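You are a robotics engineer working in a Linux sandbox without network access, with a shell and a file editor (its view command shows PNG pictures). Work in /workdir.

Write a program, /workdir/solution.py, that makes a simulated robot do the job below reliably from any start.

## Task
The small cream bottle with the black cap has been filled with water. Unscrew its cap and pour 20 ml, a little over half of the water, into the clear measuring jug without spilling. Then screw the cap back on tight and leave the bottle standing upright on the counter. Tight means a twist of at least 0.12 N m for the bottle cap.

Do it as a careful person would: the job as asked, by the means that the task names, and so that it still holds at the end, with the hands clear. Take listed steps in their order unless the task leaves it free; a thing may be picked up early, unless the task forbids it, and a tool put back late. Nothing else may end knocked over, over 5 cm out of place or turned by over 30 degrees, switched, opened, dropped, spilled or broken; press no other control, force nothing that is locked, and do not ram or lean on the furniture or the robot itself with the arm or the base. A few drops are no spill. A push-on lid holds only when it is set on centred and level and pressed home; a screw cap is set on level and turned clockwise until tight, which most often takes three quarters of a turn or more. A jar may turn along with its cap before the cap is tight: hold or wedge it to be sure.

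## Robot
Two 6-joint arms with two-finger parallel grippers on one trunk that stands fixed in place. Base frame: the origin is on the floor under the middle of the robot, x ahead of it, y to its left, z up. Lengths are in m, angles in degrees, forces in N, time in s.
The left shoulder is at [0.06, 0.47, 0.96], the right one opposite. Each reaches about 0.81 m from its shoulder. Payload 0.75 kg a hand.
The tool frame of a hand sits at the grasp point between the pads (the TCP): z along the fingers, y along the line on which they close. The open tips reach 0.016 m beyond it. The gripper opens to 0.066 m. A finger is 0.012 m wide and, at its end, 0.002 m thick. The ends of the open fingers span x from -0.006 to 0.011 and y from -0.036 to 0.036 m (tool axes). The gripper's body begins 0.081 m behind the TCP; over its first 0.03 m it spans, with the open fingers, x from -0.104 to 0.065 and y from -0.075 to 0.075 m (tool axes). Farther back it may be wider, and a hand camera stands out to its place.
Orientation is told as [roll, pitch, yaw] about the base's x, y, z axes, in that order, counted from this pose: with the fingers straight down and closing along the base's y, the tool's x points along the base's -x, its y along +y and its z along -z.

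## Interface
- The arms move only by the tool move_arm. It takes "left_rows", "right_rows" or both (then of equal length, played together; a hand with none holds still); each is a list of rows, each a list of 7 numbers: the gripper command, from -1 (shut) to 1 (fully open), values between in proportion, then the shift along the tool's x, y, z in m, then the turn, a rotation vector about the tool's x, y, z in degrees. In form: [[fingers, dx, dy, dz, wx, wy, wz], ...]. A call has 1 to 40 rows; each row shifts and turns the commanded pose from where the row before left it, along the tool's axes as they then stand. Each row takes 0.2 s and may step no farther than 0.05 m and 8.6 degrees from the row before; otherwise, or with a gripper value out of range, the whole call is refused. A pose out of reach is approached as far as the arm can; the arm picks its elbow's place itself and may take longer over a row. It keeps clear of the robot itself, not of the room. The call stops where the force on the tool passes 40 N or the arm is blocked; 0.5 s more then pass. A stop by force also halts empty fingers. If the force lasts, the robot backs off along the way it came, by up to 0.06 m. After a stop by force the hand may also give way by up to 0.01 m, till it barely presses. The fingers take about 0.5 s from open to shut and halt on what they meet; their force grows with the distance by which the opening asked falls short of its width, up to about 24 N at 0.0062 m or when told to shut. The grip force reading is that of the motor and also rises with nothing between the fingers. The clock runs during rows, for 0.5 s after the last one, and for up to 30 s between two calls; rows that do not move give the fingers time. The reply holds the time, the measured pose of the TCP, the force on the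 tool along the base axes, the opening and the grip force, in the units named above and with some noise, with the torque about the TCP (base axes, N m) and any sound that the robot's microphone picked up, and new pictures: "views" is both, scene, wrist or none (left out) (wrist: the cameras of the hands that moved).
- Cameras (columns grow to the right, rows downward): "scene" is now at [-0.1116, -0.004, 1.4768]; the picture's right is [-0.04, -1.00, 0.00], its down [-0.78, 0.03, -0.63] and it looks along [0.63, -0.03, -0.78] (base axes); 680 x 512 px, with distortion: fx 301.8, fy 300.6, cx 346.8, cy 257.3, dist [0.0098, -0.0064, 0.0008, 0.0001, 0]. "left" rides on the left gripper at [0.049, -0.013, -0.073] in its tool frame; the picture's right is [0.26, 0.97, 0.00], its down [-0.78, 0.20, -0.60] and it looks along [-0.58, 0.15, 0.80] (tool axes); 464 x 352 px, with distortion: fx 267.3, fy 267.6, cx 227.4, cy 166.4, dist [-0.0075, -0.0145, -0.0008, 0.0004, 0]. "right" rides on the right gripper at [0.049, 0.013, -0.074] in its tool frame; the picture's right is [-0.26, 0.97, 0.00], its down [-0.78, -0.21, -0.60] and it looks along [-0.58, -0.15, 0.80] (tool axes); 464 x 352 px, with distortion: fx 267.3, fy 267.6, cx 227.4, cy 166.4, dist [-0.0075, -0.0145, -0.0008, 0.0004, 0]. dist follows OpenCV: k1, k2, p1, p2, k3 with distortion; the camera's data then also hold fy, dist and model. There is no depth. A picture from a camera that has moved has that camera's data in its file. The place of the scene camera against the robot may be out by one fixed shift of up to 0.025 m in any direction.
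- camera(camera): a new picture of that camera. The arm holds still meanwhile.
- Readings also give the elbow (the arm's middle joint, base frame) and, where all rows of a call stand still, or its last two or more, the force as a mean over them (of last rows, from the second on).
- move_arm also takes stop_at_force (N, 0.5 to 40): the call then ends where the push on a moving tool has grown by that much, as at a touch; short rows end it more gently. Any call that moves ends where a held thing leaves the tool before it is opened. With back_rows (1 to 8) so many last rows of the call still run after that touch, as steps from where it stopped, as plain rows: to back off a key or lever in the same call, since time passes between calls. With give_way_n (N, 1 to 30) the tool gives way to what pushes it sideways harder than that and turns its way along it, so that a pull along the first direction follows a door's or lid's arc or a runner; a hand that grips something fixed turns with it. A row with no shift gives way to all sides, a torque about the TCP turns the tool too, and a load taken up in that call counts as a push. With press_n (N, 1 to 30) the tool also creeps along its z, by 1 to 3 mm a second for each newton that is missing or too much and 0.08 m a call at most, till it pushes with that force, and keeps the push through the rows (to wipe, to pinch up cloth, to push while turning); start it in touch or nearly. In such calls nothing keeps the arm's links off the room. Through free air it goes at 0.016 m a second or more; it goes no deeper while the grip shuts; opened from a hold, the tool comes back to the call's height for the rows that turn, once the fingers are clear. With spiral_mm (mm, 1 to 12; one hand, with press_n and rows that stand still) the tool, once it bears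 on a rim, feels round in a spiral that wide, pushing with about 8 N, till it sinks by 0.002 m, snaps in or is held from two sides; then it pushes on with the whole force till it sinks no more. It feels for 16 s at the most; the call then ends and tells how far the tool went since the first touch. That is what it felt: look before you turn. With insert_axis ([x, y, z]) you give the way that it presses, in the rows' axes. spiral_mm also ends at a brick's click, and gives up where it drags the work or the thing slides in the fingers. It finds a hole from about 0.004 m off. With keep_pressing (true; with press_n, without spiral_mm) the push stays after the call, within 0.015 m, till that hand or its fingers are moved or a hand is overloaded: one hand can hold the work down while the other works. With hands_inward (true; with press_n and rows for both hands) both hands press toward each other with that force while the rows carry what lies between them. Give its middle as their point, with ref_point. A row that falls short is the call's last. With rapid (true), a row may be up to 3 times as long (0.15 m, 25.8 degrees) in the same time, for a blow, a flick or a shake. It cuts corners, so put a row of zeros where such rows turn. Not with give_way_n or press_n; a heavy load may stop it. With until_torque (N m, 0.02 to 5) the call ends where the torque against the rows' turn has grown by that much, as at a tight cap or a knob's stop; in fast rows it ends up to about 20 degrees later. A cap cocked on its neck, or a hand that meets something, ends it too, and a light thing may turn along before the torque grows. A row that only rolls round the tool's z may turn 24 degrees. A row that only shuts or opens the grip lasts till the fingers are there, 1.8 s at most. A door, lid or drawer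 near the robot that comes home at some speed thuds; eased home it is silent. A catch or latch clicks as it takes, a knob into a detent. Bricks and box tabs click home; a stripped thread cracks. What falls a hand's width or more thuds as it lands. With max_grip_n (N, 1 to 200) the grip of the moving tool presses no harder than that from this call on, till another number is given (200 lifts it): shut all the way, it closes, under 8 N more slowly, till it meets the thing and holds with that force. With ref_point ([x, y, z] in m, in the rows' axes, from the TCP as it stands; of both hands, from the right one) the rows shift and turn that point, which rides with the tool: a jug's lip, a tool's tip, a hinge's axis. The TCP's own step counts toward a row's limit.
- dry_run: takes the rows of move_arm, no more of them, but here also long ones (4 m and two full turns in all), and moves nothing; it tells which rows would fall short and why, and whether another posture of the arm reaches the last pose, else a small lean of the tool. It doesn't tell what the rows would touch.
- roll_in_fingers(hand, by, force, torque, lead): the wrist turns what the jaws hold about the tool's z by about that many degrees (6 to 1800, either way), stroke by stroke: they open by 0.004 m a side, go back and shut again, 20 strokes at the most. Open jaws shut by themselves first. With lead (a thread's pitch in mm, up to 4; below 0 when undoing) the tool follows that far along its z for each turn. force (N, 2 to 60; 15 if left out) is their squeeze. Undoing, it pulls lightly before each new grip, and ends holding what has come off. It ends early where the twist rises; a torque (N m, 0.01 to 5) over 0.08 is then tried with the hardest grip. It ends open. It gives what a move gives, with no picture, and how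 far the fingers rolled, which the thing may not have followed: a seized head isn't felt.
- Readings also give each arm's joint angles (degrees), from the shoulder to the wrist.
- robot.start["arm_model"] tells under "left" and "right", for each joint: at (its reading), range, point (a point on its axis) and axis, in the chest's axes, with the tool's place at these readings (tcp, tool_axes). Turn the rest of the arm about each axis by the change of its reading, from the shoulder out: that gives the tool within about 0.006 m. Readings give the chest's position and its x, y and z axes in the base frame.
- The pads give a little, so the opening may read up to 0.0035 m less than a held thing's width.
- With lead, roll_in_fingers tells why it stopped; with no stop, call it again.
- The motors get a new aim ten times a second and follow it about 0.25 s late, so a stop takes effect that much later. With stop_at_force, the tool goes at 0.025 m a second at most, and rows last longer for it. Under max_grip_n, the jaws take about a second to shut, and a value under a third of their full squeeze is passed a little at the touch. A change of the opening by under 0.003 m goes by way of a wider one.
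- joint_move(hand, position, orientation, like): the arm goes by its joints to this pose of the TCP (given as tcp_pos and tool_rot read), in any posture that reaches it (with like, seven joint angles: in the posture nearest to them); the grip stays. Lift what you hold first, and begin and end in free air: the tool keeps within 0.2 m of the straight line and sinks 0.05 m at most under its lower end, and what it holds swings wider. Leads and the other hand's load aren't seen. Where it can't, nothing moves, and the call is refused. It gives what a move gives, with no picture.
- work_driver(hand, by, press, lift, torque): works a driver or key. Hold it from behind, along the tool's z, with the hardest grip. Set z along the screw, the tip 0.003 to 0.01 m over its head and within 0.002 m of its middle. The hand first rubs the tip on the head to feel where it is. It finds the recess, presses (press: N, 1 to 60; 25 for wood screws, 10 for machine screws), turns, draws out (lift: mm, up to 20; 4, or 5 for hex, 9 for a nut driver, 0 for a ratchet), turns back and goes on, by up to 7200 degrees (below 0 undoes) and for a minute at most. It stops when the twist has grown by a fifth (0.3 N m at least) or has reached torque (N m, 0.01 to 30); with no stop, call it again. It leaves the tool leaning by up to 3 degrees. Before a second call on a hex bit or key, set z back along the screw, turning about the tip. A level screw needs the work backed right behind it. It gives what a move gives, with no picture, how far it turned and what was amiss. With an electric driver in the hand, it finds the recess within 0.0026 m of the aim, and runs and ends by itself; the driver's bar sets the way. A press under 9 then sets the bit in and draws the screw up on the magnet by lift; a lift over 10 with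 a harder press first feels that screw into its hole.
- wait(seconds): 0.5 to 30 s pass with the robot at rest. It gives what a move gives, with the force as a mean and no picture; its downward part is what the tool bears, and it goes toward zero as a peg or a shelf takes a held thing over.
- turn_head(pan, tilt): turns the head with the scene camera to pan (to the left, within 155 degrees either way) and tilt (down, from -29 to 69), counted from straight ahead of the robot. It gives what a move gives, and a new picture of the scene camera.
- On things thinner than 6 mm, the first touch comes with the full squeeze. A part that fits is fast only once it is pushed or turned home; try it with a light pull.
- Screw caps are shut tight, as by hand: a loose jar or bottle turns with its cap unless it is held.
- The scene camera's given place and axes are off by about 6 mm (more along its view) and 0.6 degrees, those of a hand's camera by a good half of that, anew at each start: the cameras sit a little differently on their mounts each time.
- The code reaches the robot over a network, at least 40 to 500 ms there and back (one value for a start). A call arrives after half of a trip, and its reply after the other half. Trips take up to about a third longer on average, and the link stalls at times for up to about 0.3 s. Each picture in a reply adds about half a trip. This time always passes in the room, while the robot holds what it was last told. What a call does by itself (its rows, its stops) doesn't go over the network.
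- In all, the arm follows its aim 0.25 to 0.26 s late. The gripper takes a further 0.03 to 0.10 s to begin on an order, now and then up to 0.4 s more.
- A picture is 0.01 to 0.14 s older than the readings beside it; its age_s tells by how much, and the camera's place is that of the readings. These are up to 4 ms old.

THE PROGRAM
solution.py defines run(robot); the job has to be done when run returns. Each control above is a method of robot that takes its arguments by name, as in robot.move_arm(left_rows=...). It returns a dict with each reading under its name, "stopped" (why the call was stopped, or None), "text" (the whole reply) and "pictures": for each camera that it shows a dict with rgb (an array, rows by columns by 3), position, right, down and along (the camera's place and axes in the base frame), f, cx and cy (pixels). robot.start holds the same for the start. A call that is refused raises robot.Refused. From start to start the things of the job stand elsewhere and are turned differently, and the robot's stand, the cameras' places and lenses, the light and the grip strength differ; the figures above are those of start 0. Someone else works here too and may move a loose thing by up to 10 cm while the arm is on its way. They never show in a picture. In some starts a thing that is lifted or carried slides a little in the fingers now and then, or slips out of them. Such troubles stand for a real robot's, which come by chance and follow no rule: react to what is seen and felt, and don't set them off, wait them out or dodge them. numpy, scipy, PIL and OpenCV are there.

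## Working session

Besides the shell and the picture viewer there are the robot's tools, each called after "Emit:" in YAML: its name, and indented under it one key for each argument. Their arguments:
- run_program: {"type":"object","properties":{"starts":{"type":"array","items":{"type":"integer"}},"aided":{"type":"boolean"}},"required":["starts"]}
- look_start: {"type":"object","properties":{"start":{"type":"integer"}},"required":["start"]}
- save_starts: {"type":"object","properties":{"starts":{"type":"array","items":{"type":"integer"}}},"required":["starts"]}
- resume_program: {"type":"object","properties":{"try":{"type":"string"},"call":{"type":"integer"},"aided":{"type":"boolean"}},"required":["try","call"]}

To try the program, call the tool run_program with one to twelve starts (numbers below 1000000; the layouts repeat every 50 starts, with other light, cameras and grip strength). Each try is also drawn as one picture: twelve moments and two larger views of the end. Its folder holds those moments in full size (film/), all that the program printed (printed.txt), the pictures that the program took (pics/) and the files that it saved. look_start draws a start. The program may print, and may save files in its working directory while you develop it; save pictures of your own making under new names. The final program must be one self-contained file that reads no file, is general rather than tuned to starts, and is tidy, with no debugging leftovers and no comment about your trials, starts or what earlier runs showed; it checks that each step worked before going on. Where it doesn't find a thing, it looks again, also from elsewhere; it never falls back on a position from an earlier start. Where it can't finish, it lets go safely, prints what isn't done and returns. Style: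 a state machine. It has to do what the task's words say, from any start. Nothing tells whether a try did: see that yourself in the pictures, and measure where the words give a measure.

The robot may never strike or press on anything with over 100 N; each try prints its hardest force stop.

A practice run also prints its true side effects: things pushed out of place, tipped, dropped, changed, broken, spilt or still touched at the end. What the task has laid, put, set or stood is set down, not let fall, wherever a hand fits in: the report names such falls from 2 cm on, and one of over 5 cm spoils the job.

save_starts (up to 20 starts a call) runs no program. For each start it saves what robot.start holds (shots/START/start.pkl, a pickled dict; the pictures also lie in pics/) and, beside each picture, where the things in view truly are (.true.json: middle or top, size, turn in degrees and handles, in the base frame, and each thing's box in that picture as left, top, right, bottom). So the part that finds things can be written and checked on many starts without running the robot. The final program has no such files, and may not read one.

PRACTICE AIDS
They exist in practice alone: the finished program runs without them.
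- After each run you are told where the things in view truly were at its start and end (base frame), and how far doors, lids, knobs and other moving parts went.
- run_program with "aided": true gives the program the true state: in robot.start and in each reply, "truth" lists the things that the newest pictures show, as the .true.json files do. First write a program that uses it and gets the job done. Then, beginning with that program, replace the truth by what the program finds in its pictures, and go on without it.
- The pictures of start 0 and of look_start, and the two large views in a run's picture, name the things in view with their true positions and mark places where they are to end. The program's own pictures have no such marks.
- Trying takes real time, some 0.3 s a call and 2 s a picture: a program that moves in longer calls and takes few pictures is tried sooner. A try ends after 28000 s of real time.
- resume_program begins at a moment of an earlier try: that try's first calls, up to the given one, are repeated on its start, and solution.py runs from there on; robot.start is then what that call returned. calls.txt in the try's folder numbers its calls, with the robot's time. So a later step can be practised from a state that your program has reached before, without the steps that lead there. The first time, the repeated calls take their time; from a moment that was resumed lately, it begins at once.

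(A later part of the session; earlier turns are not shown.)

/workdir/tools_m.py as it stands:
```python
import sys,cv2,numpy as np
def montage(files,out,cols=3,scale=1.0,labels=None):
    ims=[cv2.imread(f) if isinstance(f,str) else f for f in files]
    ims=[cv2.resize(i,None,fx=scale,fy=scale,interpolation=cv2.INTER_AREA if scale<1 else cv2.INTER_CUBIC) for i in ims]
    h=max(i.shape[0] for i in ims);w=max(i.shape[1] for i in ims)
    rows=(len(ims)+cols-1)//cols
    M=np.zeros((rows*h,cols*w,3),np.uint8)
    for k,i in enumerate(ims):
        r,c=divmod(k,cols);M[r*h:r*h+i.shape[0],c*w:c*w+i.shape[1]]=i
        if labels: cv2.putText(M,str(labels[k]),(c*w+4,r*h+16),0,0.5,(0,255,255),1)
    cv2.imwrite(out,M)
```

View /workdir/tmp/a.png

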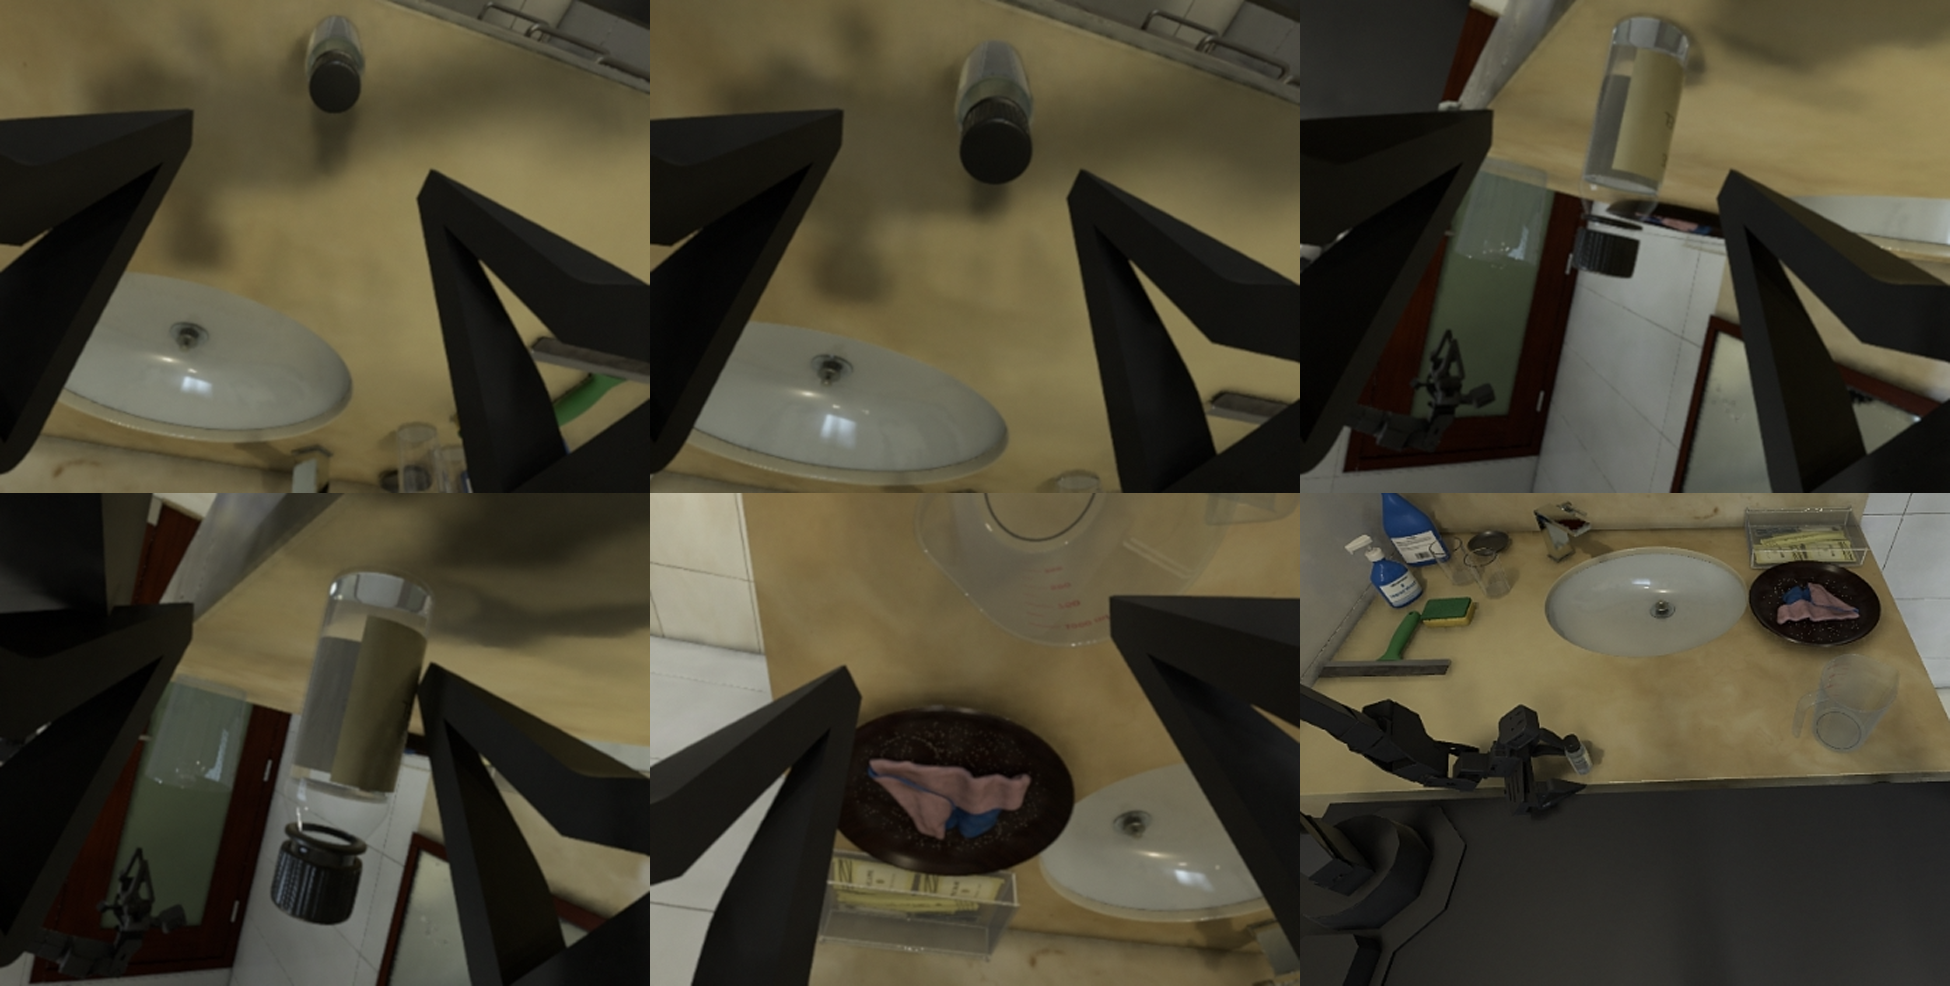

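View /workdir/runs/004_start0/film.png

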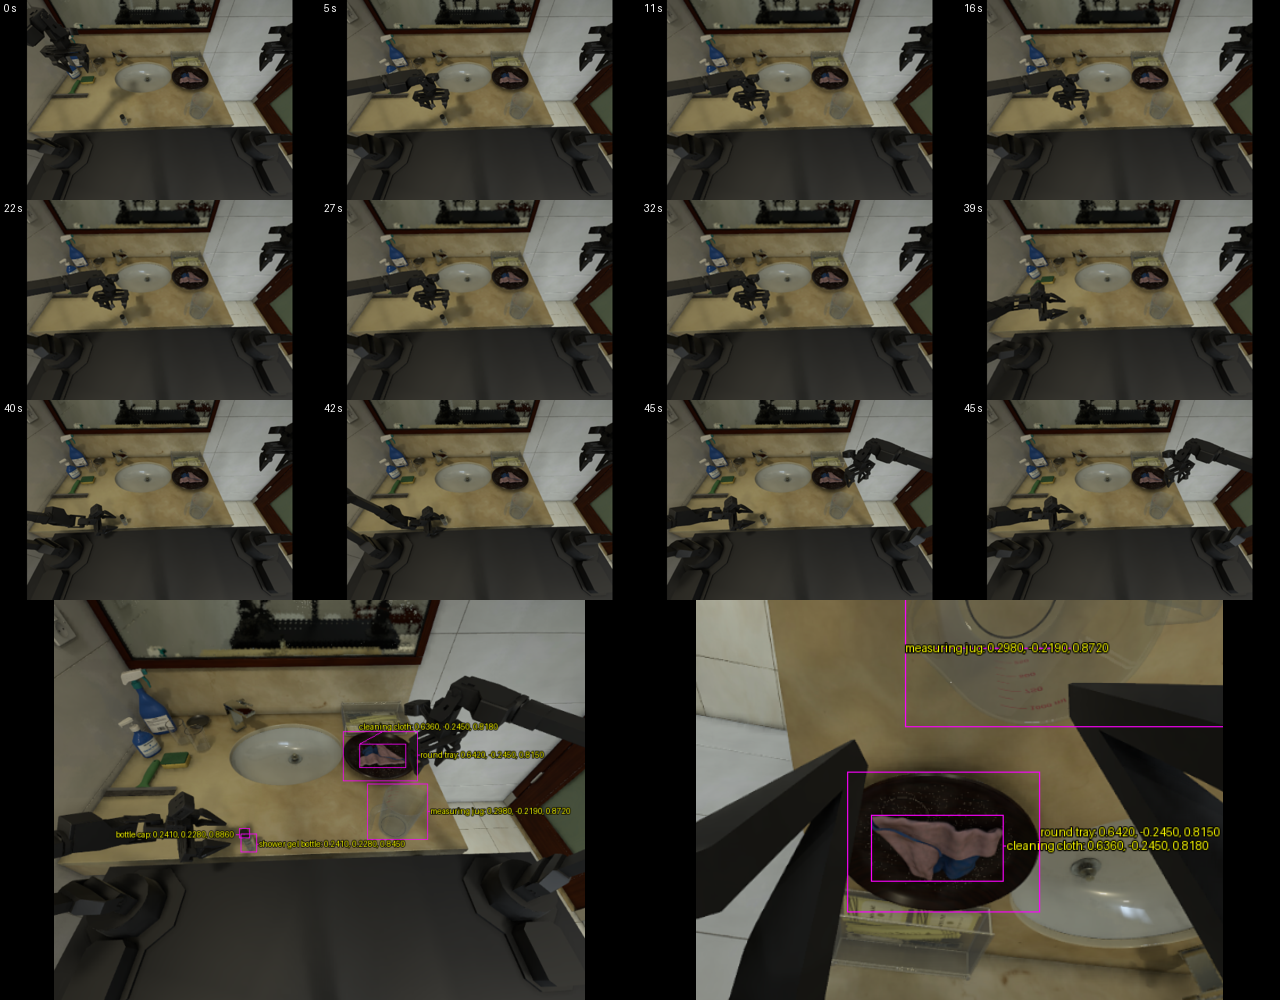

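```bash
cd /workdir; python3 -c "
from tools_m import *
d='runs/004_start0/pics/'
g=lambda i:(255*(i/255.)**.7).astype('uint8')
montage([g(cv2.imread(d+'052_left.png')[40:330,170:330]),g(cv2.imread(d+'051_left.png')[0:290,160:320]),g(cv2.imread(d+'047_left.png')[0:290,160:320])],'tmp/a.png',3,4)
"; cat runs/004_start0/pics/052_left.json
```

```text
{"position": [0.1933, 0.3096, 0.8464], "right": [0.8512, 0.4759, -0.2211], "down": [0.192, 0.1096, 0.9752], "along": [0.4883, -0.8727, 0.0019], "f": 267.3, "cx": 227.4, "cy": 166.4, "fy": 267.6, "dist": [-0.0075, -0.0145, -0.0008, 0.0004, 0], "model": "radial", "age_s": 0.051}
```

View /workdir/tmp/a.png

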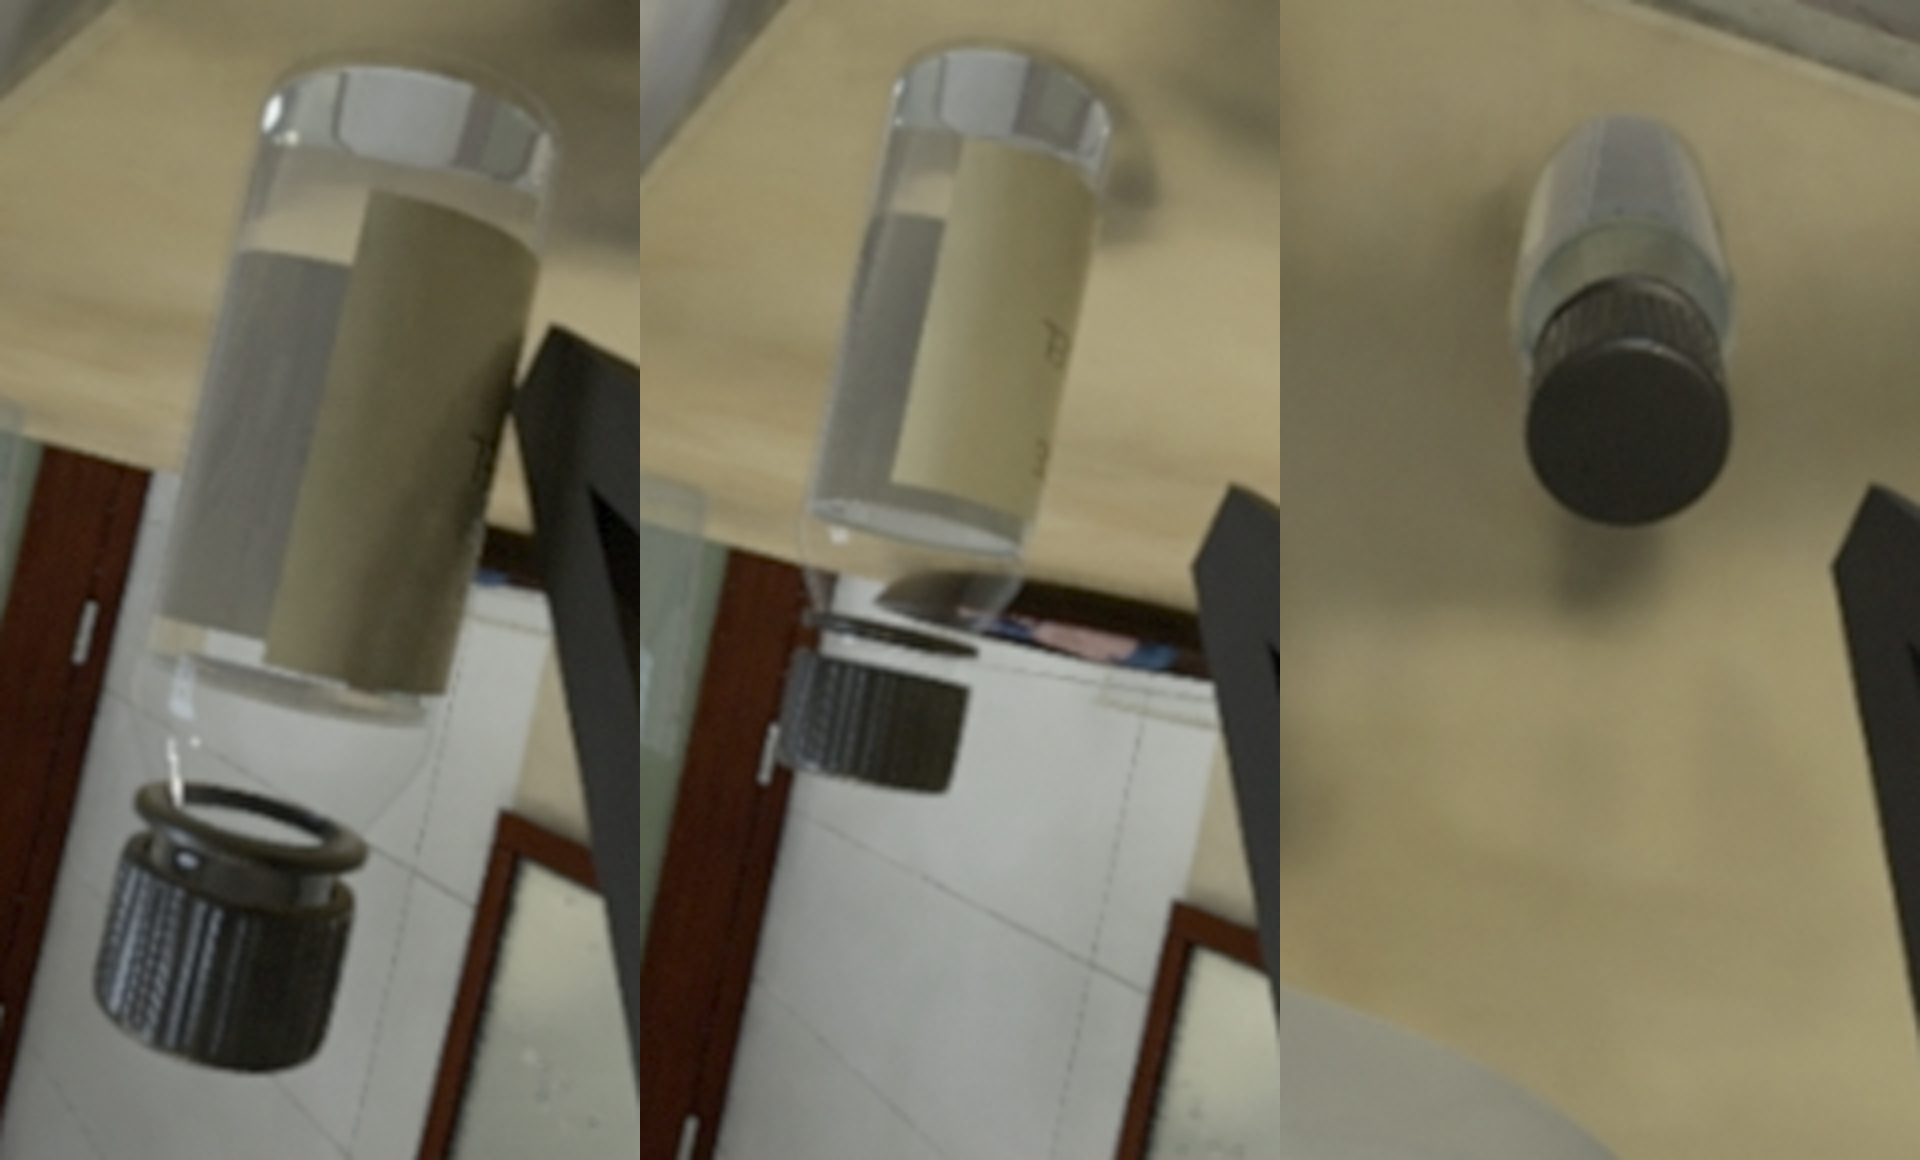

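```bash
cd /workdir; cat > tmp/f.py <<'E'
import sys;sys.path.insert(0,'/workdir')
from tools_m import *
import pickle
from scipy.spatial.transform import Rotation as Rot
D=np.diag([-1.,1,-1])
def rot(rpy): return Rot.from_euler('xyz',rpy,degrees=True).as_matrix()@D
ims=[]
for i in range(30):
    s=pickle.load(open(f'shots/{i}/start.pkl','rb'))
    o=[]
    for h in ('left','right'):
        p=s['pictures'][h];R=rot(s[h+'_tool_rot'])
        if i<12: print(i,h,np.round(R.T@(p['position']-s[h+'_tcp_pos']),4),np.round(R.T@p['along'],3),np.round(R.T@p['right'],3),p['f'],p['cx'],p['cy'],p['dist'][:2],s['pictures']['scene']['f'])
    if i<12: ims+= [s['pictures'][h]['rgb'][:,:,::-1].copy() for h in ('left','right')]
montage(ims,'tmp/a.png',6,.7)
E
python3 tmp/f.py
```

```text
0 left [ 0.0495 -0.0133 -0.0737] [-0.576  0.152  0.803] [ 0.255  0.967 -0.   ] 267.3 227.4 166.4 [-0.0075 -0.0145] 301.8
0 right [ 0.0485  0.0134 -0.0744] [-0.576 -0.154  0.803] [-0.257  0.966  0.001] 267.3 227.4 166.4 [-0.0075 -0.0145] 301.8
1 left [ 0.0485 -0.0122 -0.0744] [-0.576  0.152  0.803] [0.255 0.967 0.   ] 267.3 227.4 166.4 [-0.0075 -0.0145] 343.0
1 right [ 0.048   0.0131 -0.0741] [-0.576 -0.153  0.803] [-0.257  0.966 -0.   ] 267.3 227.4 166.4 [-0.0075 -0.0145] 343.0
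2 left [ 0.0485 -0.0133 -0.0745] [-0.577  0.154  0.802] [ 0.255  0.967 -0.001] 267.3 227.4 166.4 [-0.0075 -0.0145] 338.2
2 right [ 0.0488  0.0126 -0.0742] [-0.578 -0.152  0.802] [-0.256  0.967 -0.002] 267.3 227.4 166.4 [-0.0075 -0.0145] 338.2
3 left [ 0.0482 -0.013  -0.0742] [-0.578  0.153  0.802] [ 0.255  0.967 -0.   ] 267.3 227.4 166.4 [-0.0075 -0.0145] 339.5
3 right [ 0.0486  0.0127 -0.0744] [-0.577 -0.154  0.802] [-0.258  0.966 -0.001] 267.3 227.4 166.4 [-0.0075 -0.0145] 339.5
4 left [ 0.0482 -0.0128 -0.0742] [-0.576  0.152  0.803] [ 0.256  0.967 -0.   ] 267.3 227.4 166.4 [-0.0075 -0.0145] 271.6
4 right [ 0.0487  0.0121 -0.0744] [-0.576 -0.152  0.803] [-0.256  0.967 -0.   ] 267.3 227.4 166.4 [-0.0075 -0.0145] 271.6
5 left [ 0.0487 -0.0125 -0.0743] [-0.577  0.153  0.802] [0.257 0.967 0.   ] 267.3 227.4 166.4 [-0.0075 -0.0145] 327.3
5 right [ 0.0482  0.0131 -0.0745] [-0.577 -0.153  0.802] [-0.256  0.967  0.   ] 267.3 227.4 166.4 [-0.0075 -0.0145] 327.3
6 left [ 0.0484 -0.0134 -0.0742] [-0.576  0.151  0.803] [ 0.254  0.967 -0.   ] 267.3 227.4 166.4 [-0.0075 -0.0145] 341.0
6 right [ 0.0486  0.0126 -0.0745] [-0.576 -0.154  0.803] [-0.258  0.966 -0.   ] 267.3 227.4 166.4 [-0.0075 -0.0145] 341.0
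7 left [ 0.048  -0.0134 -0.074 ] [-0.576  0.153  0.803] [ 0.256  0.967 -0.001] 267.3 227.4 166.4 [-0.0075 -0.0145] 308.5
7 right [ 0.0489  0.0125 -0.0742] [-0.577 -0.154  0.802] [-0.257  0.967  0.001] 267.3 227.4 166.4 [-0.0075 -0.0145] 308.5
8 left [ 0.0489 -0.0131 -0.0742] [-0.577  0.153  0.802] [0.257 0.967 0.   ] 267.3 227.4 166.4 [-0.0075 -0.0145] 346.1
8 right [ 0.0493  0.0132 -0.0744] [-0.577 -0.153  0.802] [-0.256  0.967  0.   ] 267.3 227.4 166.4 [-0.0075 -0.0145] 346.1
9 left [ 0.0468 -0.0125 -0.0725] [-0.578  0.153  0.802] [ 0.256  0.967 -0.   ] 267.3 227.4 166.4 [-0.0075 -0.0145] 312.9
9 right [ 0.0485  0.0126 -0.0746] [-0.578 -0.153  0.802] [-0.255  0.967  0.   ] 267.3 227.4 166.4 [-0.0075 -0.0145] 312.9
10 left [ 0.0487 -0.0131 -0.0743] [-0.578  0.153  0.802] [ 0.256  0.967 -0.001] 267.3 227.4 166.4 [-0.0075 -0.0145] 291.9
10 right [ 0.0488  0.0126 -0.0745] [-0.577 -0.153  0.803] [-0.256  0.967  0.   ] 267.3 227.4 166.4 [-0.0075 -0.0145] 291.9
11 left [ 0.0479 -0.0124 -0.0743] [-0.577  0.151  0.802] [0.255 0.967 0.001] 267.3 227.4 166.4 [-0.0075 -0.0145] 348.7
11 right [ 0.048   0.0125 -0.0743] [-0.577 -0.155  0.802] [-0.257  0.967  0.002] 267.3 227.4 166.4 [-0.0075 -0.0145] 348.7
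```

View /workdir/tmp/a.png

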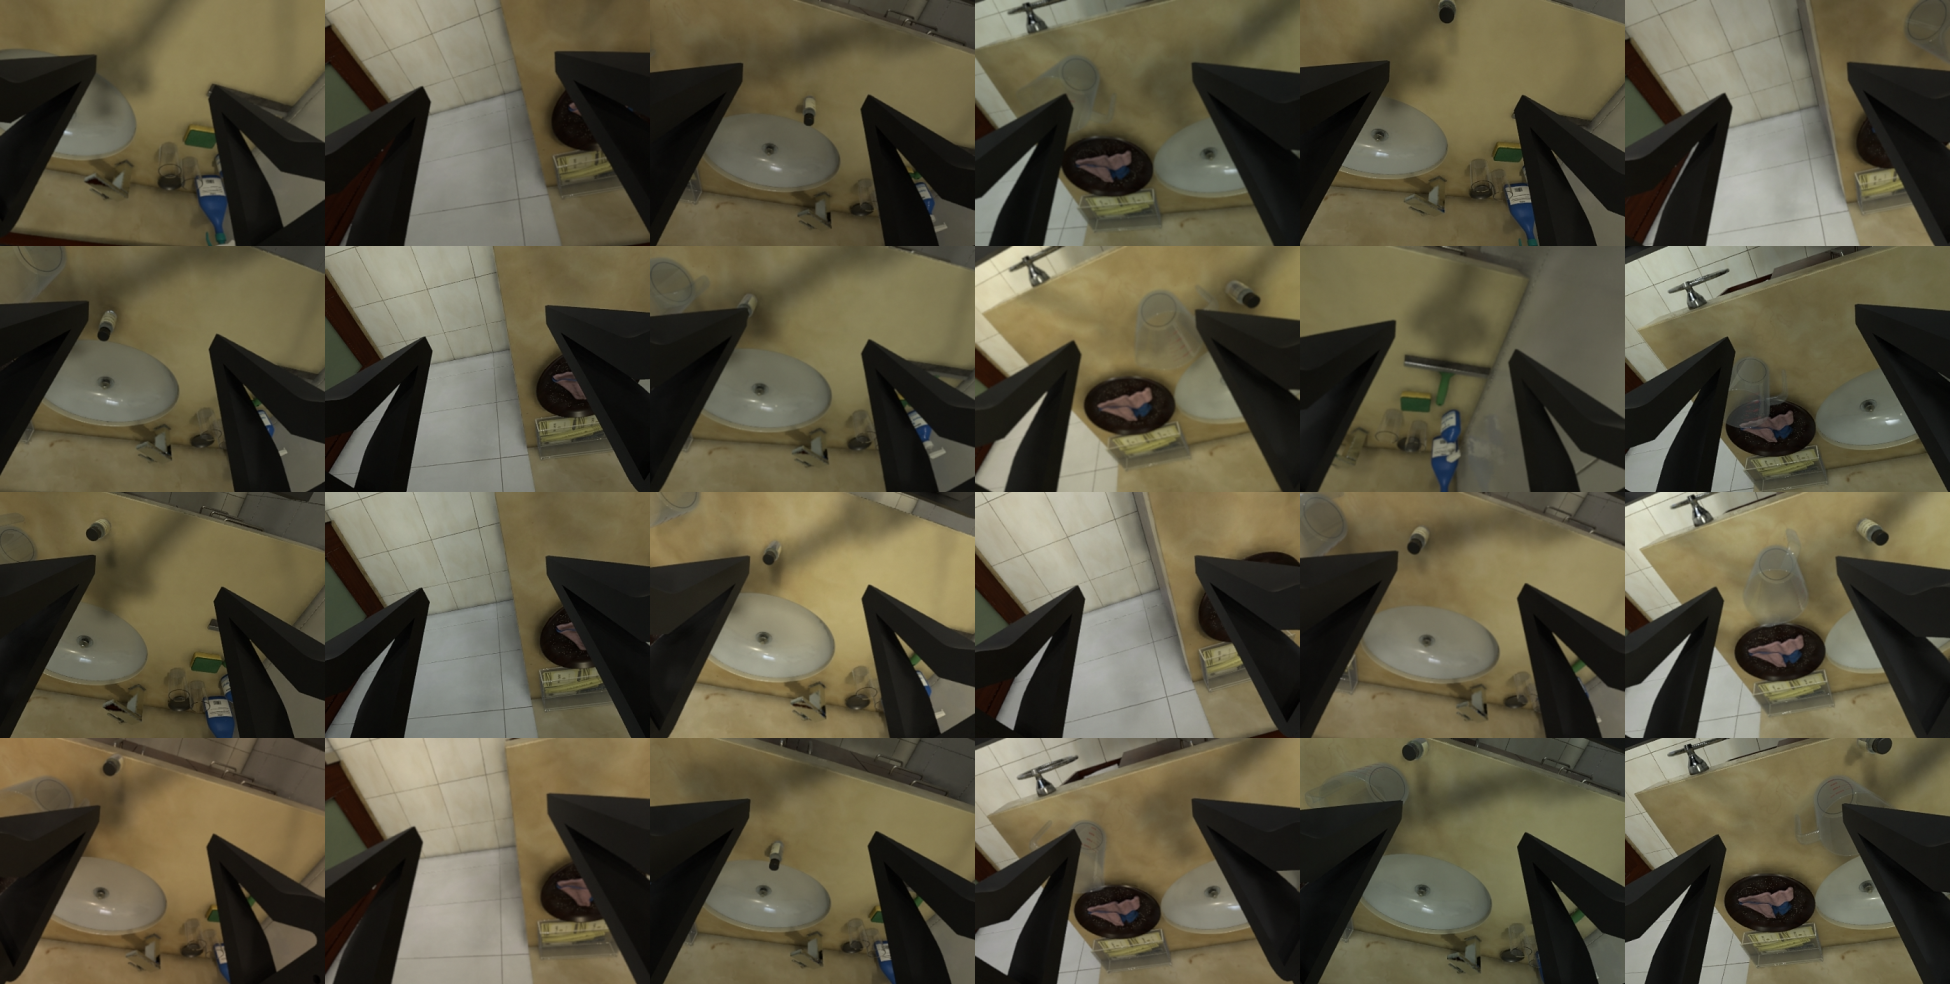

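```bash
cd /workdir; python3 -c "
from tools_m import *
import pickle
g=lambda i:(255*(i/255.)**.45).astype('uint8')
im=g(pickle.load(open('shots/7/start.pkl','rb'))['pictures']['left']['rgb'][:,:,::-1].copy())
im=cv2.resize(im,None,fx=3,fy=3,interpolation=cv2.INTER_CUBIC)
for x in range(0,464,50): cv2.line(im,(x*3+1,0),(x*3+1,15),(0,0,255));cv2.putText(im,str(x),(x*3+3,25),0,.5,(0,0,255))
for y in range(0,352,50): cv2.line(im,(0,y*3+1),(15,y*3+1),(0,0,255));cv2.putText(im,str(y),(18,y*3+5),0,.5,(0,0,255))
cv2.imwrite('tmp/a.png',im)
"
```

```text
(no output)
```

View /workdir/tmp/a.png

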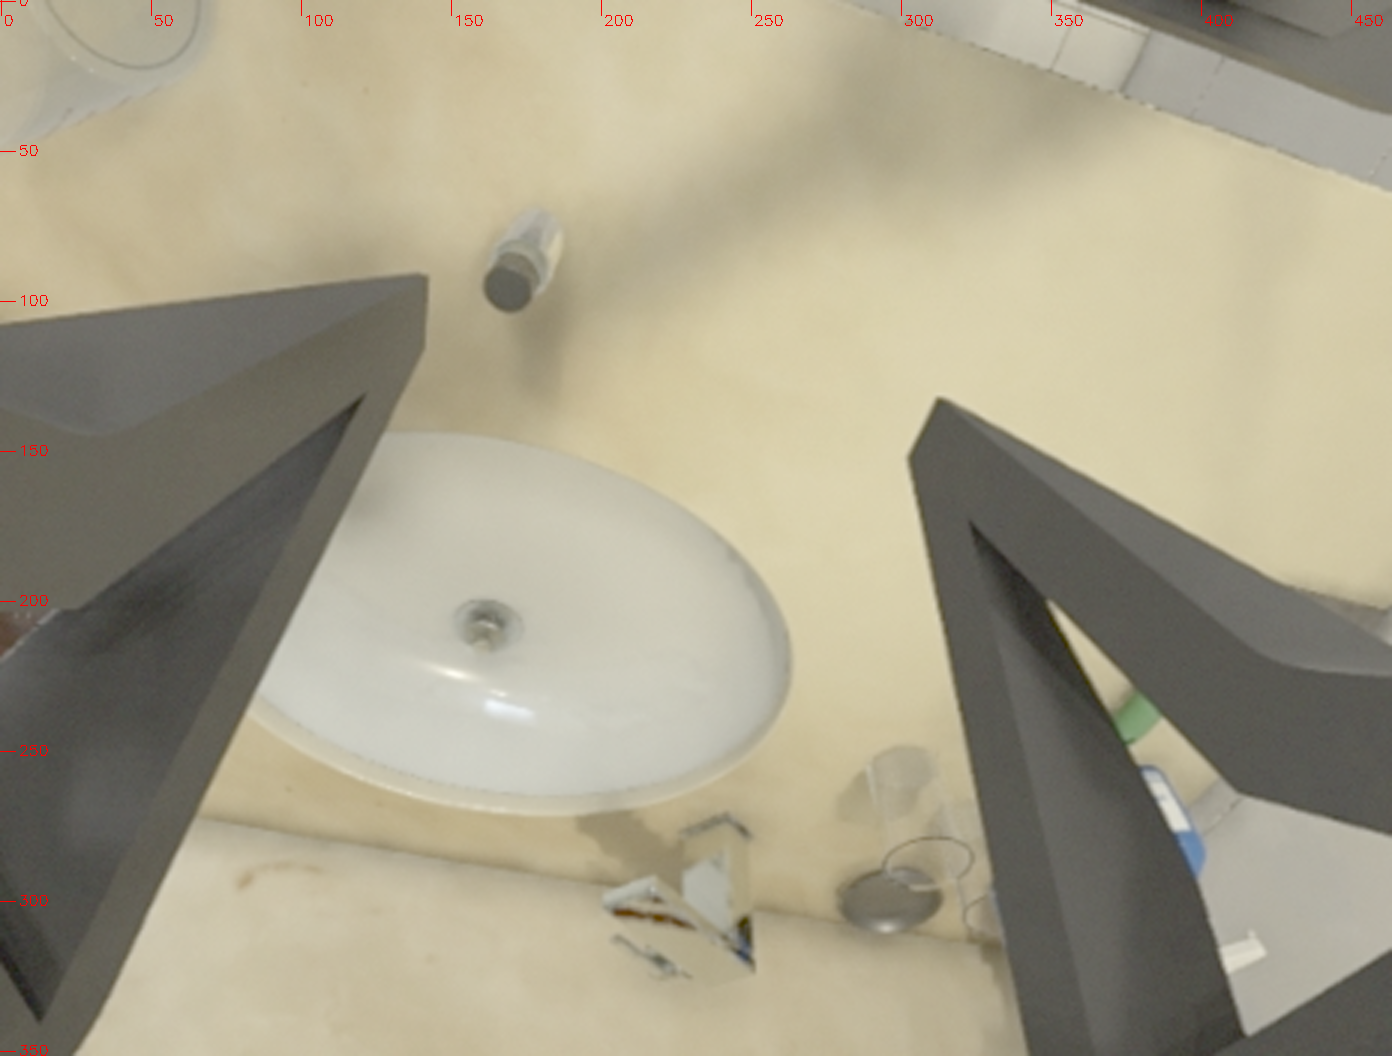

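```bash
cd /workdir; mkdir -p src; cat > tmp/fing.py <<'E'
import sys;sys.path.insert(0,'/workdir')
from tools_m import *
import pickle
from scipy.spatial.transform import Rotation as Rot
from scipy.optimize import least_squares
from scipy.ndimage import map_coordinates
from scipy.sparse import lil_matrix
D=np.diag([-1.,1,-1])
def rot(rpy): return Rot.from_euler('xyz',rpy,degrees=True).as_matrix()@D
data=[]
for i in range(30):
    s=pickle.load(open(f'shots/{i}/start.pkl','rb'))
    for h in ('left','right'):
        p=s['pictures'][h];R=rot(s[h+'_tool_rot'])
        data.append(dict(h=h,p=p,t=R.T@(p['position']-s[h+'_tcp_pos']),R=R.T@np.c_[p['right'],p['down'],p['along']],gap=s[h+'_finger_gap'],g=cv2.cvtColor(p['rgb'],cv2.COLOR_RGB2GRAY).astype('f4')))
N={}
for h in ('left','right'):
    t=np.median([d['t'] for d in data if d['h']==h],0);R=Rot.from_matrix([d['R'] for d in data if d['h']==h]).mean().as_matrix();N[h]=(t,R);print(h,t,R.T)
print(np.mean([d['gap'] for d in data]))
def proj(d,P,e):
    t,R=N[d['h']];R=R@Rot.from_rotvec(e[3:]).as_matrix();c=(P-t-e[:3])@R
    x=c[:,:2]/c[:,2:];r2=(x**2).sum(1,keepdims=True);k1,k2,p1,p2,_=d['p']['dist']
    a,b=x[:,:1],x[:,1:]
    x=x*(1+k1*r2+k2*r2*r2)+np.c_[2*p1*a*b+p2*(r2+2*a*a),p1*(r2+2*b*b)+2*p2*a*b]
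    return x*[d['p']['f'],d['p']['fy']]+[d['p']['cx'],d['p']['cy']]
d=data[14];z=np.zeros(6)
def tri(a,b): return least_squares(lambda x:np.r_[proj(d,np.array([[x[0],-.033-x[1],x[2]]]),z)[0]-a,proj(d,np.array([[x[0],.033+x[1],x[2]]]),z)[0]-b],[0,0,0.]).x
print(tri((142,91),(313,132)),tri((141,115),(303,152)),tri((121,132),(323,173)))
def onplane(uv,s,dd): return least_squares(lambda x:proj(d,np.array([[x[0],s*(.033+dd),x[1]]]),z)[0]-uv,[0,-.02]).x
print(onplane((25,351),-1,0),onplane((343,351),1,0))
for dd in (0,.005,.01,.015): print(dd,onplane((0,108),-1,dd),onplane((430,196),1,dd))
pickle.dump((data,N),open('tmp/fd.pkl','wb'))
E
python3 tmp/fing.py
```

```text
left [ 0.04847398 -0.01305921 -0.07430856] [[ 2.55573290e-01  9.66789681e-01 -7.34762120e-05]
 [-7.75874477e-01  2.05059030e-01 -5.96631872e-01]
 [-5.76802470e-01  1.52540179e-01  8.02515049e-01]]
right [ 0.04864997  0.01263744 -0.0742942 ] [[-2.56354837e-01  9.66582735e-01  1.19995760e-04]
 [-7.75578778e-01 -2.05623117e-01 -5.96822162e-01]
 [-5.76853324e-01 -1.53091314e-01  8.02373537e-01]]
0.06600333333333333
[0.0056498  0.00102457 0.02056165] [-0.00338928  0.00038707  0.01904135] [-0.00026229  0.00207888  0.00061526]
[-0.0096549  -0.05773073] [-0.01605313 -0.04962723]
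0 [ 0.03133266 -0.04873117] [ 0.02489592 -0.03727784]
0.005 [ 0.02703461 -0.04231784] [ 0.02233639 -0.03325794]
0.01 [ 0.02273655 -0.0359045 ] [ 0.01977685 -0.02923803]
0.015 [ 0.0184385  -0.02949117] [ 0.01721731 -0.02521813]
```

```bash
cd /workdir; cat > tmp/fing2.py <<'E'
import sys;sys.path.insert(0,'/workdir')
from tools_m import *
import pickle
from scipy.spatial.transform import Rotation as Rot
from scipy.optimize import least_squares
from scipy.ndimage import map_coordinates
from scipy.sparse import lil_matrix
data,N=pickle.load(open('tmp/fd.pkl','rb'))
def undist(d,uv):
    p=d['p'];K=np.array([[p['f'],0,p['cx']],[0,p['fy'],p['cy']],[0,0,1]])
    return cv2.undistortPoints(np.array(uv,'f8').reshape(-1,1,2),K,p['dist']).reshape(-1,2)
def edgepts(g,a,b,sign,rng,n):
    a,b=np.array(a,float),np.array(b,float);t=(b-a)/np.linalg.norm(b-a);nr=sign*np.array([t[1],-t[0]])
    P=a+np.linspace(0,1,n)[:,None]*(b-a);s=np.arange(-rng,rng+.01,.25)
    Q=P[:,None]+s[None,:,None]*nr
    v=sum(map_coordinates(g,[Q[...,1]+k*t[1],Q[...,0]+k*t[0]],order=1,mode='nearest') for k in (-1,0,1))/3
    gr=v[:,8:]-v[:,:-8];k=gr.argmax(1);out=[]
    for i in range(n):
        if gr[i,k[i]]<15 or k[i]<5 or k[i]>gr.shape[1]-6: continue
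        w=np.maximum(gr[i,k[i]-5:k[i]+6]-.6*gr[i,k[i]],0);out.append(P[i]+nr*(w@s[k[i]-1:k[i]+10])/w.sum())
    return np.array(out)
def ransac(P):
    best=None
    for i in range(len(P)):
        for j in range(i+3,len(P)):
            t=P[j]-P[i];t/=np.linalg.norm(t);r=(P-P[i])@[t[1],-t[0]];m=abs(r)<.6
            if best is None or m.sum()>best.sum(): best=m
    return P[best]
# edges in left-camera picture (start 7); mirrored for the right camera
E=[((10,107),(135,91),1),((141,113),(33,335),1),((142,96),(141.3,111),1),((320,136),(420,191),1),((304,158),(338,325),-1),((311,136),(305,148),-1)]
obs=[]
for k,d in enumerate(data):
    g=d['g'];E2=[((2*227.4-a[0],a[1]),(2*227.4-b[0],b[1]),-s) for a,b,s in E] if d['h']=='right' else E
    L={}
    def line(P): 
        c=P.mean(0);t=np.linalg.svd(P-c)[2][0];return c,t
    try:
        for e in (0,1,3,4):
            P=ransac(edgepts(g,*E2[e],24,24));assert len(P)>=10;L[e]=P
        for e,(e1,e2) in ((2,(0,1)),(5,(3,4))):
            def inter(l1,l2): 
                s=np.linalg.solve(np.c_[l1[1],-l2[1]],l2[0]-l1[0]);return l1[0]+s[0]*l1[1]
            x=inter(line(L[e1]),line(L[e2]));x0=inter(line(np.array(E2[e1][:2],float)),line(np.array(E2[e2][:2],float)))
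            a,b,s=E2[e];P=edgepts(g,a+x-x0,b+x-x0,s,5,6);assert len(P)>=5;L[e]=P
    except Exception as ex: print('skip',k,e);continue
    for e,P in L.items():
        side=(-1 if e<3 else 1)*(1 if d['h']=='left' else -1)
        obs.append((k,side,e%3,undist(d,P)))
ks=sorted({o[0] for o in obs});print(len(ks))
def endpoints(q,e,side):
    if e==2: P=np.array([[.004,q[0],q[1]],[-.004,q[2],q[3]]])
    else: P=np.array([[q[0],q[1],.01],[q[2],q[3],-.04]])
    P[:,1]=side*(.033+P[:,1]);return P
q0=np.array([[.008,.003,.025,.003],[-.005,0,-.013,0],[0,.016,0,.016]])
for sym in (False,True):
  def res(x):
    q=x[:24].reshape(2,3,4);ee=x[24:].reshape(-1,6);r=[]
    for k,side,e,u in obs:
        t,R=N[data[k]['h']];c=ee[ks.index(k)];R=R@Rot.from_rotvec(c[3:]).as_matrix()
        P=(endpoints(q[0 if sym else (side+1)//2,e],e,side)-t-c[:3])@R;l=np.cross(P[0],P[1]);l/=np.hypot(l[0],l[1])
        r.append((u@l[:2]+l[2])*267/.5)
    return np.concatenate(r+[(ee/[.002,.002,.002,.004,.004,.004]).ravel()])
  x=np.r_[q0.ravel(),q0.ravel(),np.zeros(6*len(ks))];n=len(res(x));S=lil_matrix((n,len(x)),dtype=int);i=0
  for k,side,e,u in obs:
    S[i:i+len(u),:24]=1;j=24+6*ks.index(k);S[i:i+len(u),j:j+6]=1;i+=len(u)
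  for j in range(6*len(ks)): S[i+j,24+j]=1
  from scipy.optimize._numdiff import approx_derivative,group_columns
  G=group_columns(S)
  for it in range(8):
    r=res(x);J=approx_derivative(res,x,method='2-point',abs_step=1e-7,sparsity=(S,G)).toarray();w=1/np.sqrt(1+r*r);w[i:]=1
    x=x-np.linalg.solve((J*w[:,None]).T@J+np.eye(len(x))*10,J.T@(w*r))
  r=res(x);print('rms px',np.sqrt(np.mean(r[:i]**2))*.5);print(np.round(x[:24].reshape(2,3,4)*1000,2));ee=x[24:].reshape(-1,6);print(ee.mean(0),ee.std(0),abs(ee).max(0))
E
python3 tmp/fing2.py
```

```text
skip 0 5
skip 1 0
skip 2 2
skip 3 5
skip 4 2
skip 6 1
skip 11 2
skip 12 2
skip 13 2
skip 19 2
skip 25 2
skip 31 5
skip 32 2
skip 33 2
skip 34 5
skip 35 2
skip 36 2
skip 37 2
skip 39 2
skip 40 5
skip 41 2
skip 42 2
skip 44 1
skip 48 5
skip 57 2
skip 59 5
34
rms px 0.13079527129398927
[[[ 10.66  -1.2   21.02  19.46]
  [  2.93  -2.7  -14.77   2.04]
  [ -2.43   8.53  -2.53   8.37]]

 [[ 10.77  -3.17  21.33  17.05]
  [  4.34  -4.94 -13.28  -0.09]
  [ -4.78   6.12  -4.96   5.74]]]
[ 1.40238028e-09 -2.80081494e-09 -3.09245294e-09 -9.07698991e-06
 -3.83518319e-05 -5.82811309e-06] [0.00198797 0.00162106 0.00241336 0.00333287 0.00294193 0.00441733] [0.00490117 0.00333592 0.00510241 0.00758931 0.00672273 0.01008295]
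rms px 0.1315059650698334
[[[ 10.75  -2.3   21.23  18.06]
  [  3.74  -3.87 -13.91   0.92]
  [ -3.64   7.22  -3.78   6.94]]

 [[  8.     3.    25.     3.  ]
  [ -5.     0.   -13.     0.  ]
  [  0.    16.     0.    16.  ]]]
[ 1.31484138e-09  6.21836851e-04 -2.82311587e-09 -2.41949570e-05
  1.74775059e-03  2.18029030e-04] [0.00203001 0.00162174 0.00244682 0.00334081 0.00295705 0.00445369] [0.00468937 0.00394441 0.00562244 0.00741775 0.00757513 0.01026359]
```

```bash
cd /workdir; cat > src/a_geometry.py <<'E'
import cv2
import numpy as np
from scipy.ndimage import map_coordinates
from scipy.spatial.transform import Rotation

X, Y, Z = np.eye(3)
FINGERS_DOWN = np.diag([-1.0, 1.0, -1.0])


def unit(v):
    return v / np.linalg.norm(v, axis=-1, keepdims=True)


def turn(vector):
    """Rotation matrix of a rotation vector in degrees."""
    return cv2.Rodrigues(np.radians(np.asarray(vector, float)))[0]


def turn_vector(matrix):
    return Rotation.from_matrix(matrix).as_rotvec(degrees=True)


def angle_between(a, b):
    return np.degrees(np.arctan2(np.linalg.norm(np.cross(a, b)), a @ b))


def swing(a, b):
    """The shortest rotation that takes direction a to direction b."""
    axis = np.cross(a, b)
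    size = np.linalg.norm(axis)
    return turn(axis / size * angle_between(a, b)) if size > 1e-9 else np.eye(3)


class Pose:
    """A rigid transform; `@` applies it to another pose or to points."""

    def __init__(self, p=(0, 0, 0), R=np.eye(3)):
        self.p, self.R = np.array(p, float), np.array(R, float)

    def __matmul__(self, other):
        if isinstance(other, Pose):
            return Pose(self.p + self.R @ other.p, self.R @ other.R)
        return np.asarray(other) @ self.R.T + self.p

    @property
    def inv(self):
        return Pose(-self.R.T @ self.p, self.R.T)

    @property
    def axis(self):
        return self.R[:, 2]

    def shifted(self, by):
        return Pose(self.p + by, self.R)

    def toward(self, other, part):
        spin = turn_vector(self.R.T @ other.R)
        return Pose(self.p + part * (other.p - self.p), self.R @ turn(part * spin))


class Kinematics:
    """Forward and inverse kinematics of one arm, from the robot's own arm model."""

    JOINTS = [0, 1, 3, 4, 5, 6]

    def __init__(self, model, chest):
        def pick(key):
            return np.array(model[key], float)[self.JOINTS]

        self.zero, self.limits = pick("at"), pick("range")
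        self.points, self.axes = chest @ pick("point"), unit(pick("axis") @ chest.R.T)
        tool_axes = Rotation.from_matrix(np.array(model["tool_axes"]).T).as_matrix()
        self.tool = chest @ Pose(model["tcp"], tool_axes)
        self.shoulder = self.points[1]

    def solve(self, joints):
        """The tool's pose and the Jacobian (m and rad per rad) at these joint angles."""
        chain, points, axes = Pose(), [], []
        for point, axis, angle in zip(self.points, self.axes, joints - self.zero):
            points.append(chain @ point)
            axes.append(chain.R @ axis)
            R = turn(axis * angle)
            chain = chain @ Pose(point - R @ point, R)
        tool = chain @ self.tool
        return tool, np.hstack([np.cross(axes, tool.p - np.array(points)), axes]).T

    def forward(self, joints):
        return self.solve(joints)[0]

    def inverse(self, pose, seed):
        """Joint angles near the seed that give this pose, or None if it is out of reach."""
        joints = np.array(seed, float)
        weight = np.array([1, 1, 1, 0.2, 0.2, 0.2])
        for _ in range(60):
            tool, jacobian = self.solve(joints)
            error = weight * np.r_[pose.p - tool.p, np.radians(turn_vector(pose.R @ tool.R.T))]
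            if np.linalg.norm(error) < 2e-5:
                break
            J = weight[:, None] * jacobian
            step = np.degrees(np.linalg.solve(J.T @ J + 2e-5 * np.eye(6), J.T @ error))
            joints = np.clip(joints + step * min(1, 20 / np.abs(step).max()), *self.limits.T)
        return joints if np.linalg.norm(error) < 1e-3 else None
E
cat > dev.py <<'E'
import pickle,sys,os,time,traceback
import numpy as np
class Rec:
    def __init__(s,robot):
        s._r=robot;s.Refused=robot.Refused;s.start=robot.start;s.log=[('start',{},robot.start)]
    def __getattr__(s,n):
        f=getattr(s._r,n)
        def g(**k):
            r=f(**k);s.log.append((n,k,r));return r
        return g
    def save(s):
        pickle.dump(s.log,open('log.pkl','wb'))
def load(*names):
    import glob
    ns={}
    for f in sorted(glob.glob('/workdir/src/*.py')):
        exec(compile(open(f).read(),f,'exec'),ns)
    return ns
def recorded(fn):
    def run(robot):
        r=Rec(robot)
        try: fn(r)
        except Exception: traceback.print_exc(file=sys.stdout)
        finally: r.save()
    return run
E
cat > src/b_arm.py <<'E'


class Arm:
    def __init__(self, job, side):
        self.job, self.side = job, side
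        start = job.reading
        chest = Pose(start["chest position"], np.array(start["chest axes"]).T)
        self.kin = Kinematics(start["arm_model"][side], chest)
        self.aim = self.pose
        self.grip = 1.0

    def read(self, name):
        return np.array(self.job.reading[f"{self.side}_{name}"], float)

    @property
    def pose(self):
        R = Rotation.from_euler("xyz", self.read("tool_rot"), degrees=True).as_matrix()
        return Pose(self.read("tcp_pos"), R @ FINGERS_DOWN)

    @property
    def joints(self):
        return self.read("joint angles")[Kinematics.JOINTS]

    def facing(self, point, lean, roll=0.0):
        """A tool pose in the arm's own plane: leaning out from straight down, rolled about its z."""
        out = point - self.kin.shoulder
        yaw = np.degrees(np.arctan2(out[1], out[0]))
        return Pose(point, turn(yaw * Z) @ turn(-lean * Y) @ FINGERS_DOWN @ turn(roll * Z))

    def play(self, poses, **options):
        rows = []
        for pose in poses:
            step = self.aim.inv @ pose
            rows.append([self.grip, *step.p.tolist(), *turn_vector(step.R).tolist()])
            self.aim = pose
        for i in range(0, len(rows), 40):
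            r = self.job.call("move_arm", **{self.side + "_rows": rows[i:i + 40]}, **options)
        return r

    def line(self, goal, step=0.03, spin=6, **options):
        a = self.aim
        n = int(max(1, np.ceil(np.linalg.norm(goal.p - a.p) / step), np.ceil(np.linalg.norm(turn_vector(a.R.T @ goal.R)) / spin)))
        return self.play([a.toward(goal, (i + 1) / n) for i in range(n)] + [goal], **options)

    def sweep(self, goal, step=0.04, spin=7.5, **options):
        q0 = self.kin.inverse(self.aim, self.joints)
        q1 = q0
        for part in np.linspace(0, 1, 8)[1:]:
            s = self.kin.inverse(self.aim.toward(goal, part), q1)
            q1 = q1 if s is None else s
        q1 = self.kin.inverse(goal, np.r_[q1[:3], 0, q1[4], q1[5] + (q1[3] if abs(q1[4]) < 60 else 0)])
        n = 2
        while True:
            poses = [self.kin.forward(q0 + (q1 - q0) * i / n) for i in range(1, n)] + [goal]
            steps = [a.inv @ b for a, b in zip([self.aim] + poses, poses)]
            if all(np.linalg.norm(s.p) < step and np.linalg.norm(turn_vector(s.R)) < spin for s in steps):
                break
            n += 1
        return self.play(poses + [goal], **options)

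    def fingers(self, grip, **options):
        self.grip = grip
        return self.play([self.aim] * 2, **options)
E
cat > solution.py <<'E'
import sys;sys.path.insert(0,'/workdir')
import dev
globals().update(dev.load())
class Job:
    def __init__(s,robot):
        s.robot=robot;s.reading=dict(robot.start);s.L=Arm(s,'left');s.R=Arm(s,'right')
    def call(s,n,**k):
        r=getattr(s.robot,n)(**k);s.reading.update(r)
        r['aims']={a.side:(a.aim.p,a.aim.R) for a in (s.L,s.R)}
        if r['stopped']: print(r['stopped'])
        return r
@dev.recorded
def run(robot):
    j=Job(robot);L,R=j.L,j.R
    T={t['name']:t for t in robot.start['truth']}
    cap=np.array(T['bottle cap']['centre']);jug=np.array(T['measuring jug']['centre'])
    R.sweep(R.facing(np.array([.25,-.47,1.15]),0))
    L.sweep(L.facing(np.array([.25,.47,1.15]),0))
    j.call('turn_head',pan=0,tilt=45)
    g=L.facing(cap,20)
    L.sweep(L.facing(cap+[0,0,.2]-.05*g.axis,0))
    for gr in (1,0,-.5):
        L.fingers(gr);j.call('camera',camera='left')
    L.fingers(1)
    for d in (.12,.06,.035):
        L.line(g.shifted(-d*g.axis+[0,0,.01]),views='wrist')
    L.line(g.shifted(-.12*g.axis+[0,0,.05]))
    rng=np.random.default_rng(0)
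    h=L.facing(np.array([.3,.17,1.09]),0);L.sweep(h)
    for i in range(8): L.line(h@Pose(rng.normal(0,.005,3),turn(rng.normal(0,1,3))))
    L.sweep(L.facing(np.array([.25,.47,1.15]),0))
    g=R.facing(jug+[0,0,.2],0)
    R.sweep(R.facing(g.p+.08*g.R[:,0],0))
    for gr in (1,0,-.5):
        R.fingers(gr);j.call('camera',camera='right')
    h=R.facing(np.array([.3,.17,1.04]),90);R.sweep(h);print(R.joints)
    for i in range(8): R.line(h@Pose(rng.normal(0,.005,3),turn(rng.normal(0,1,3))))
    j.call('camera',camera='right');j.call('camera',camera='scene')
E
```

```text
(no output)
```

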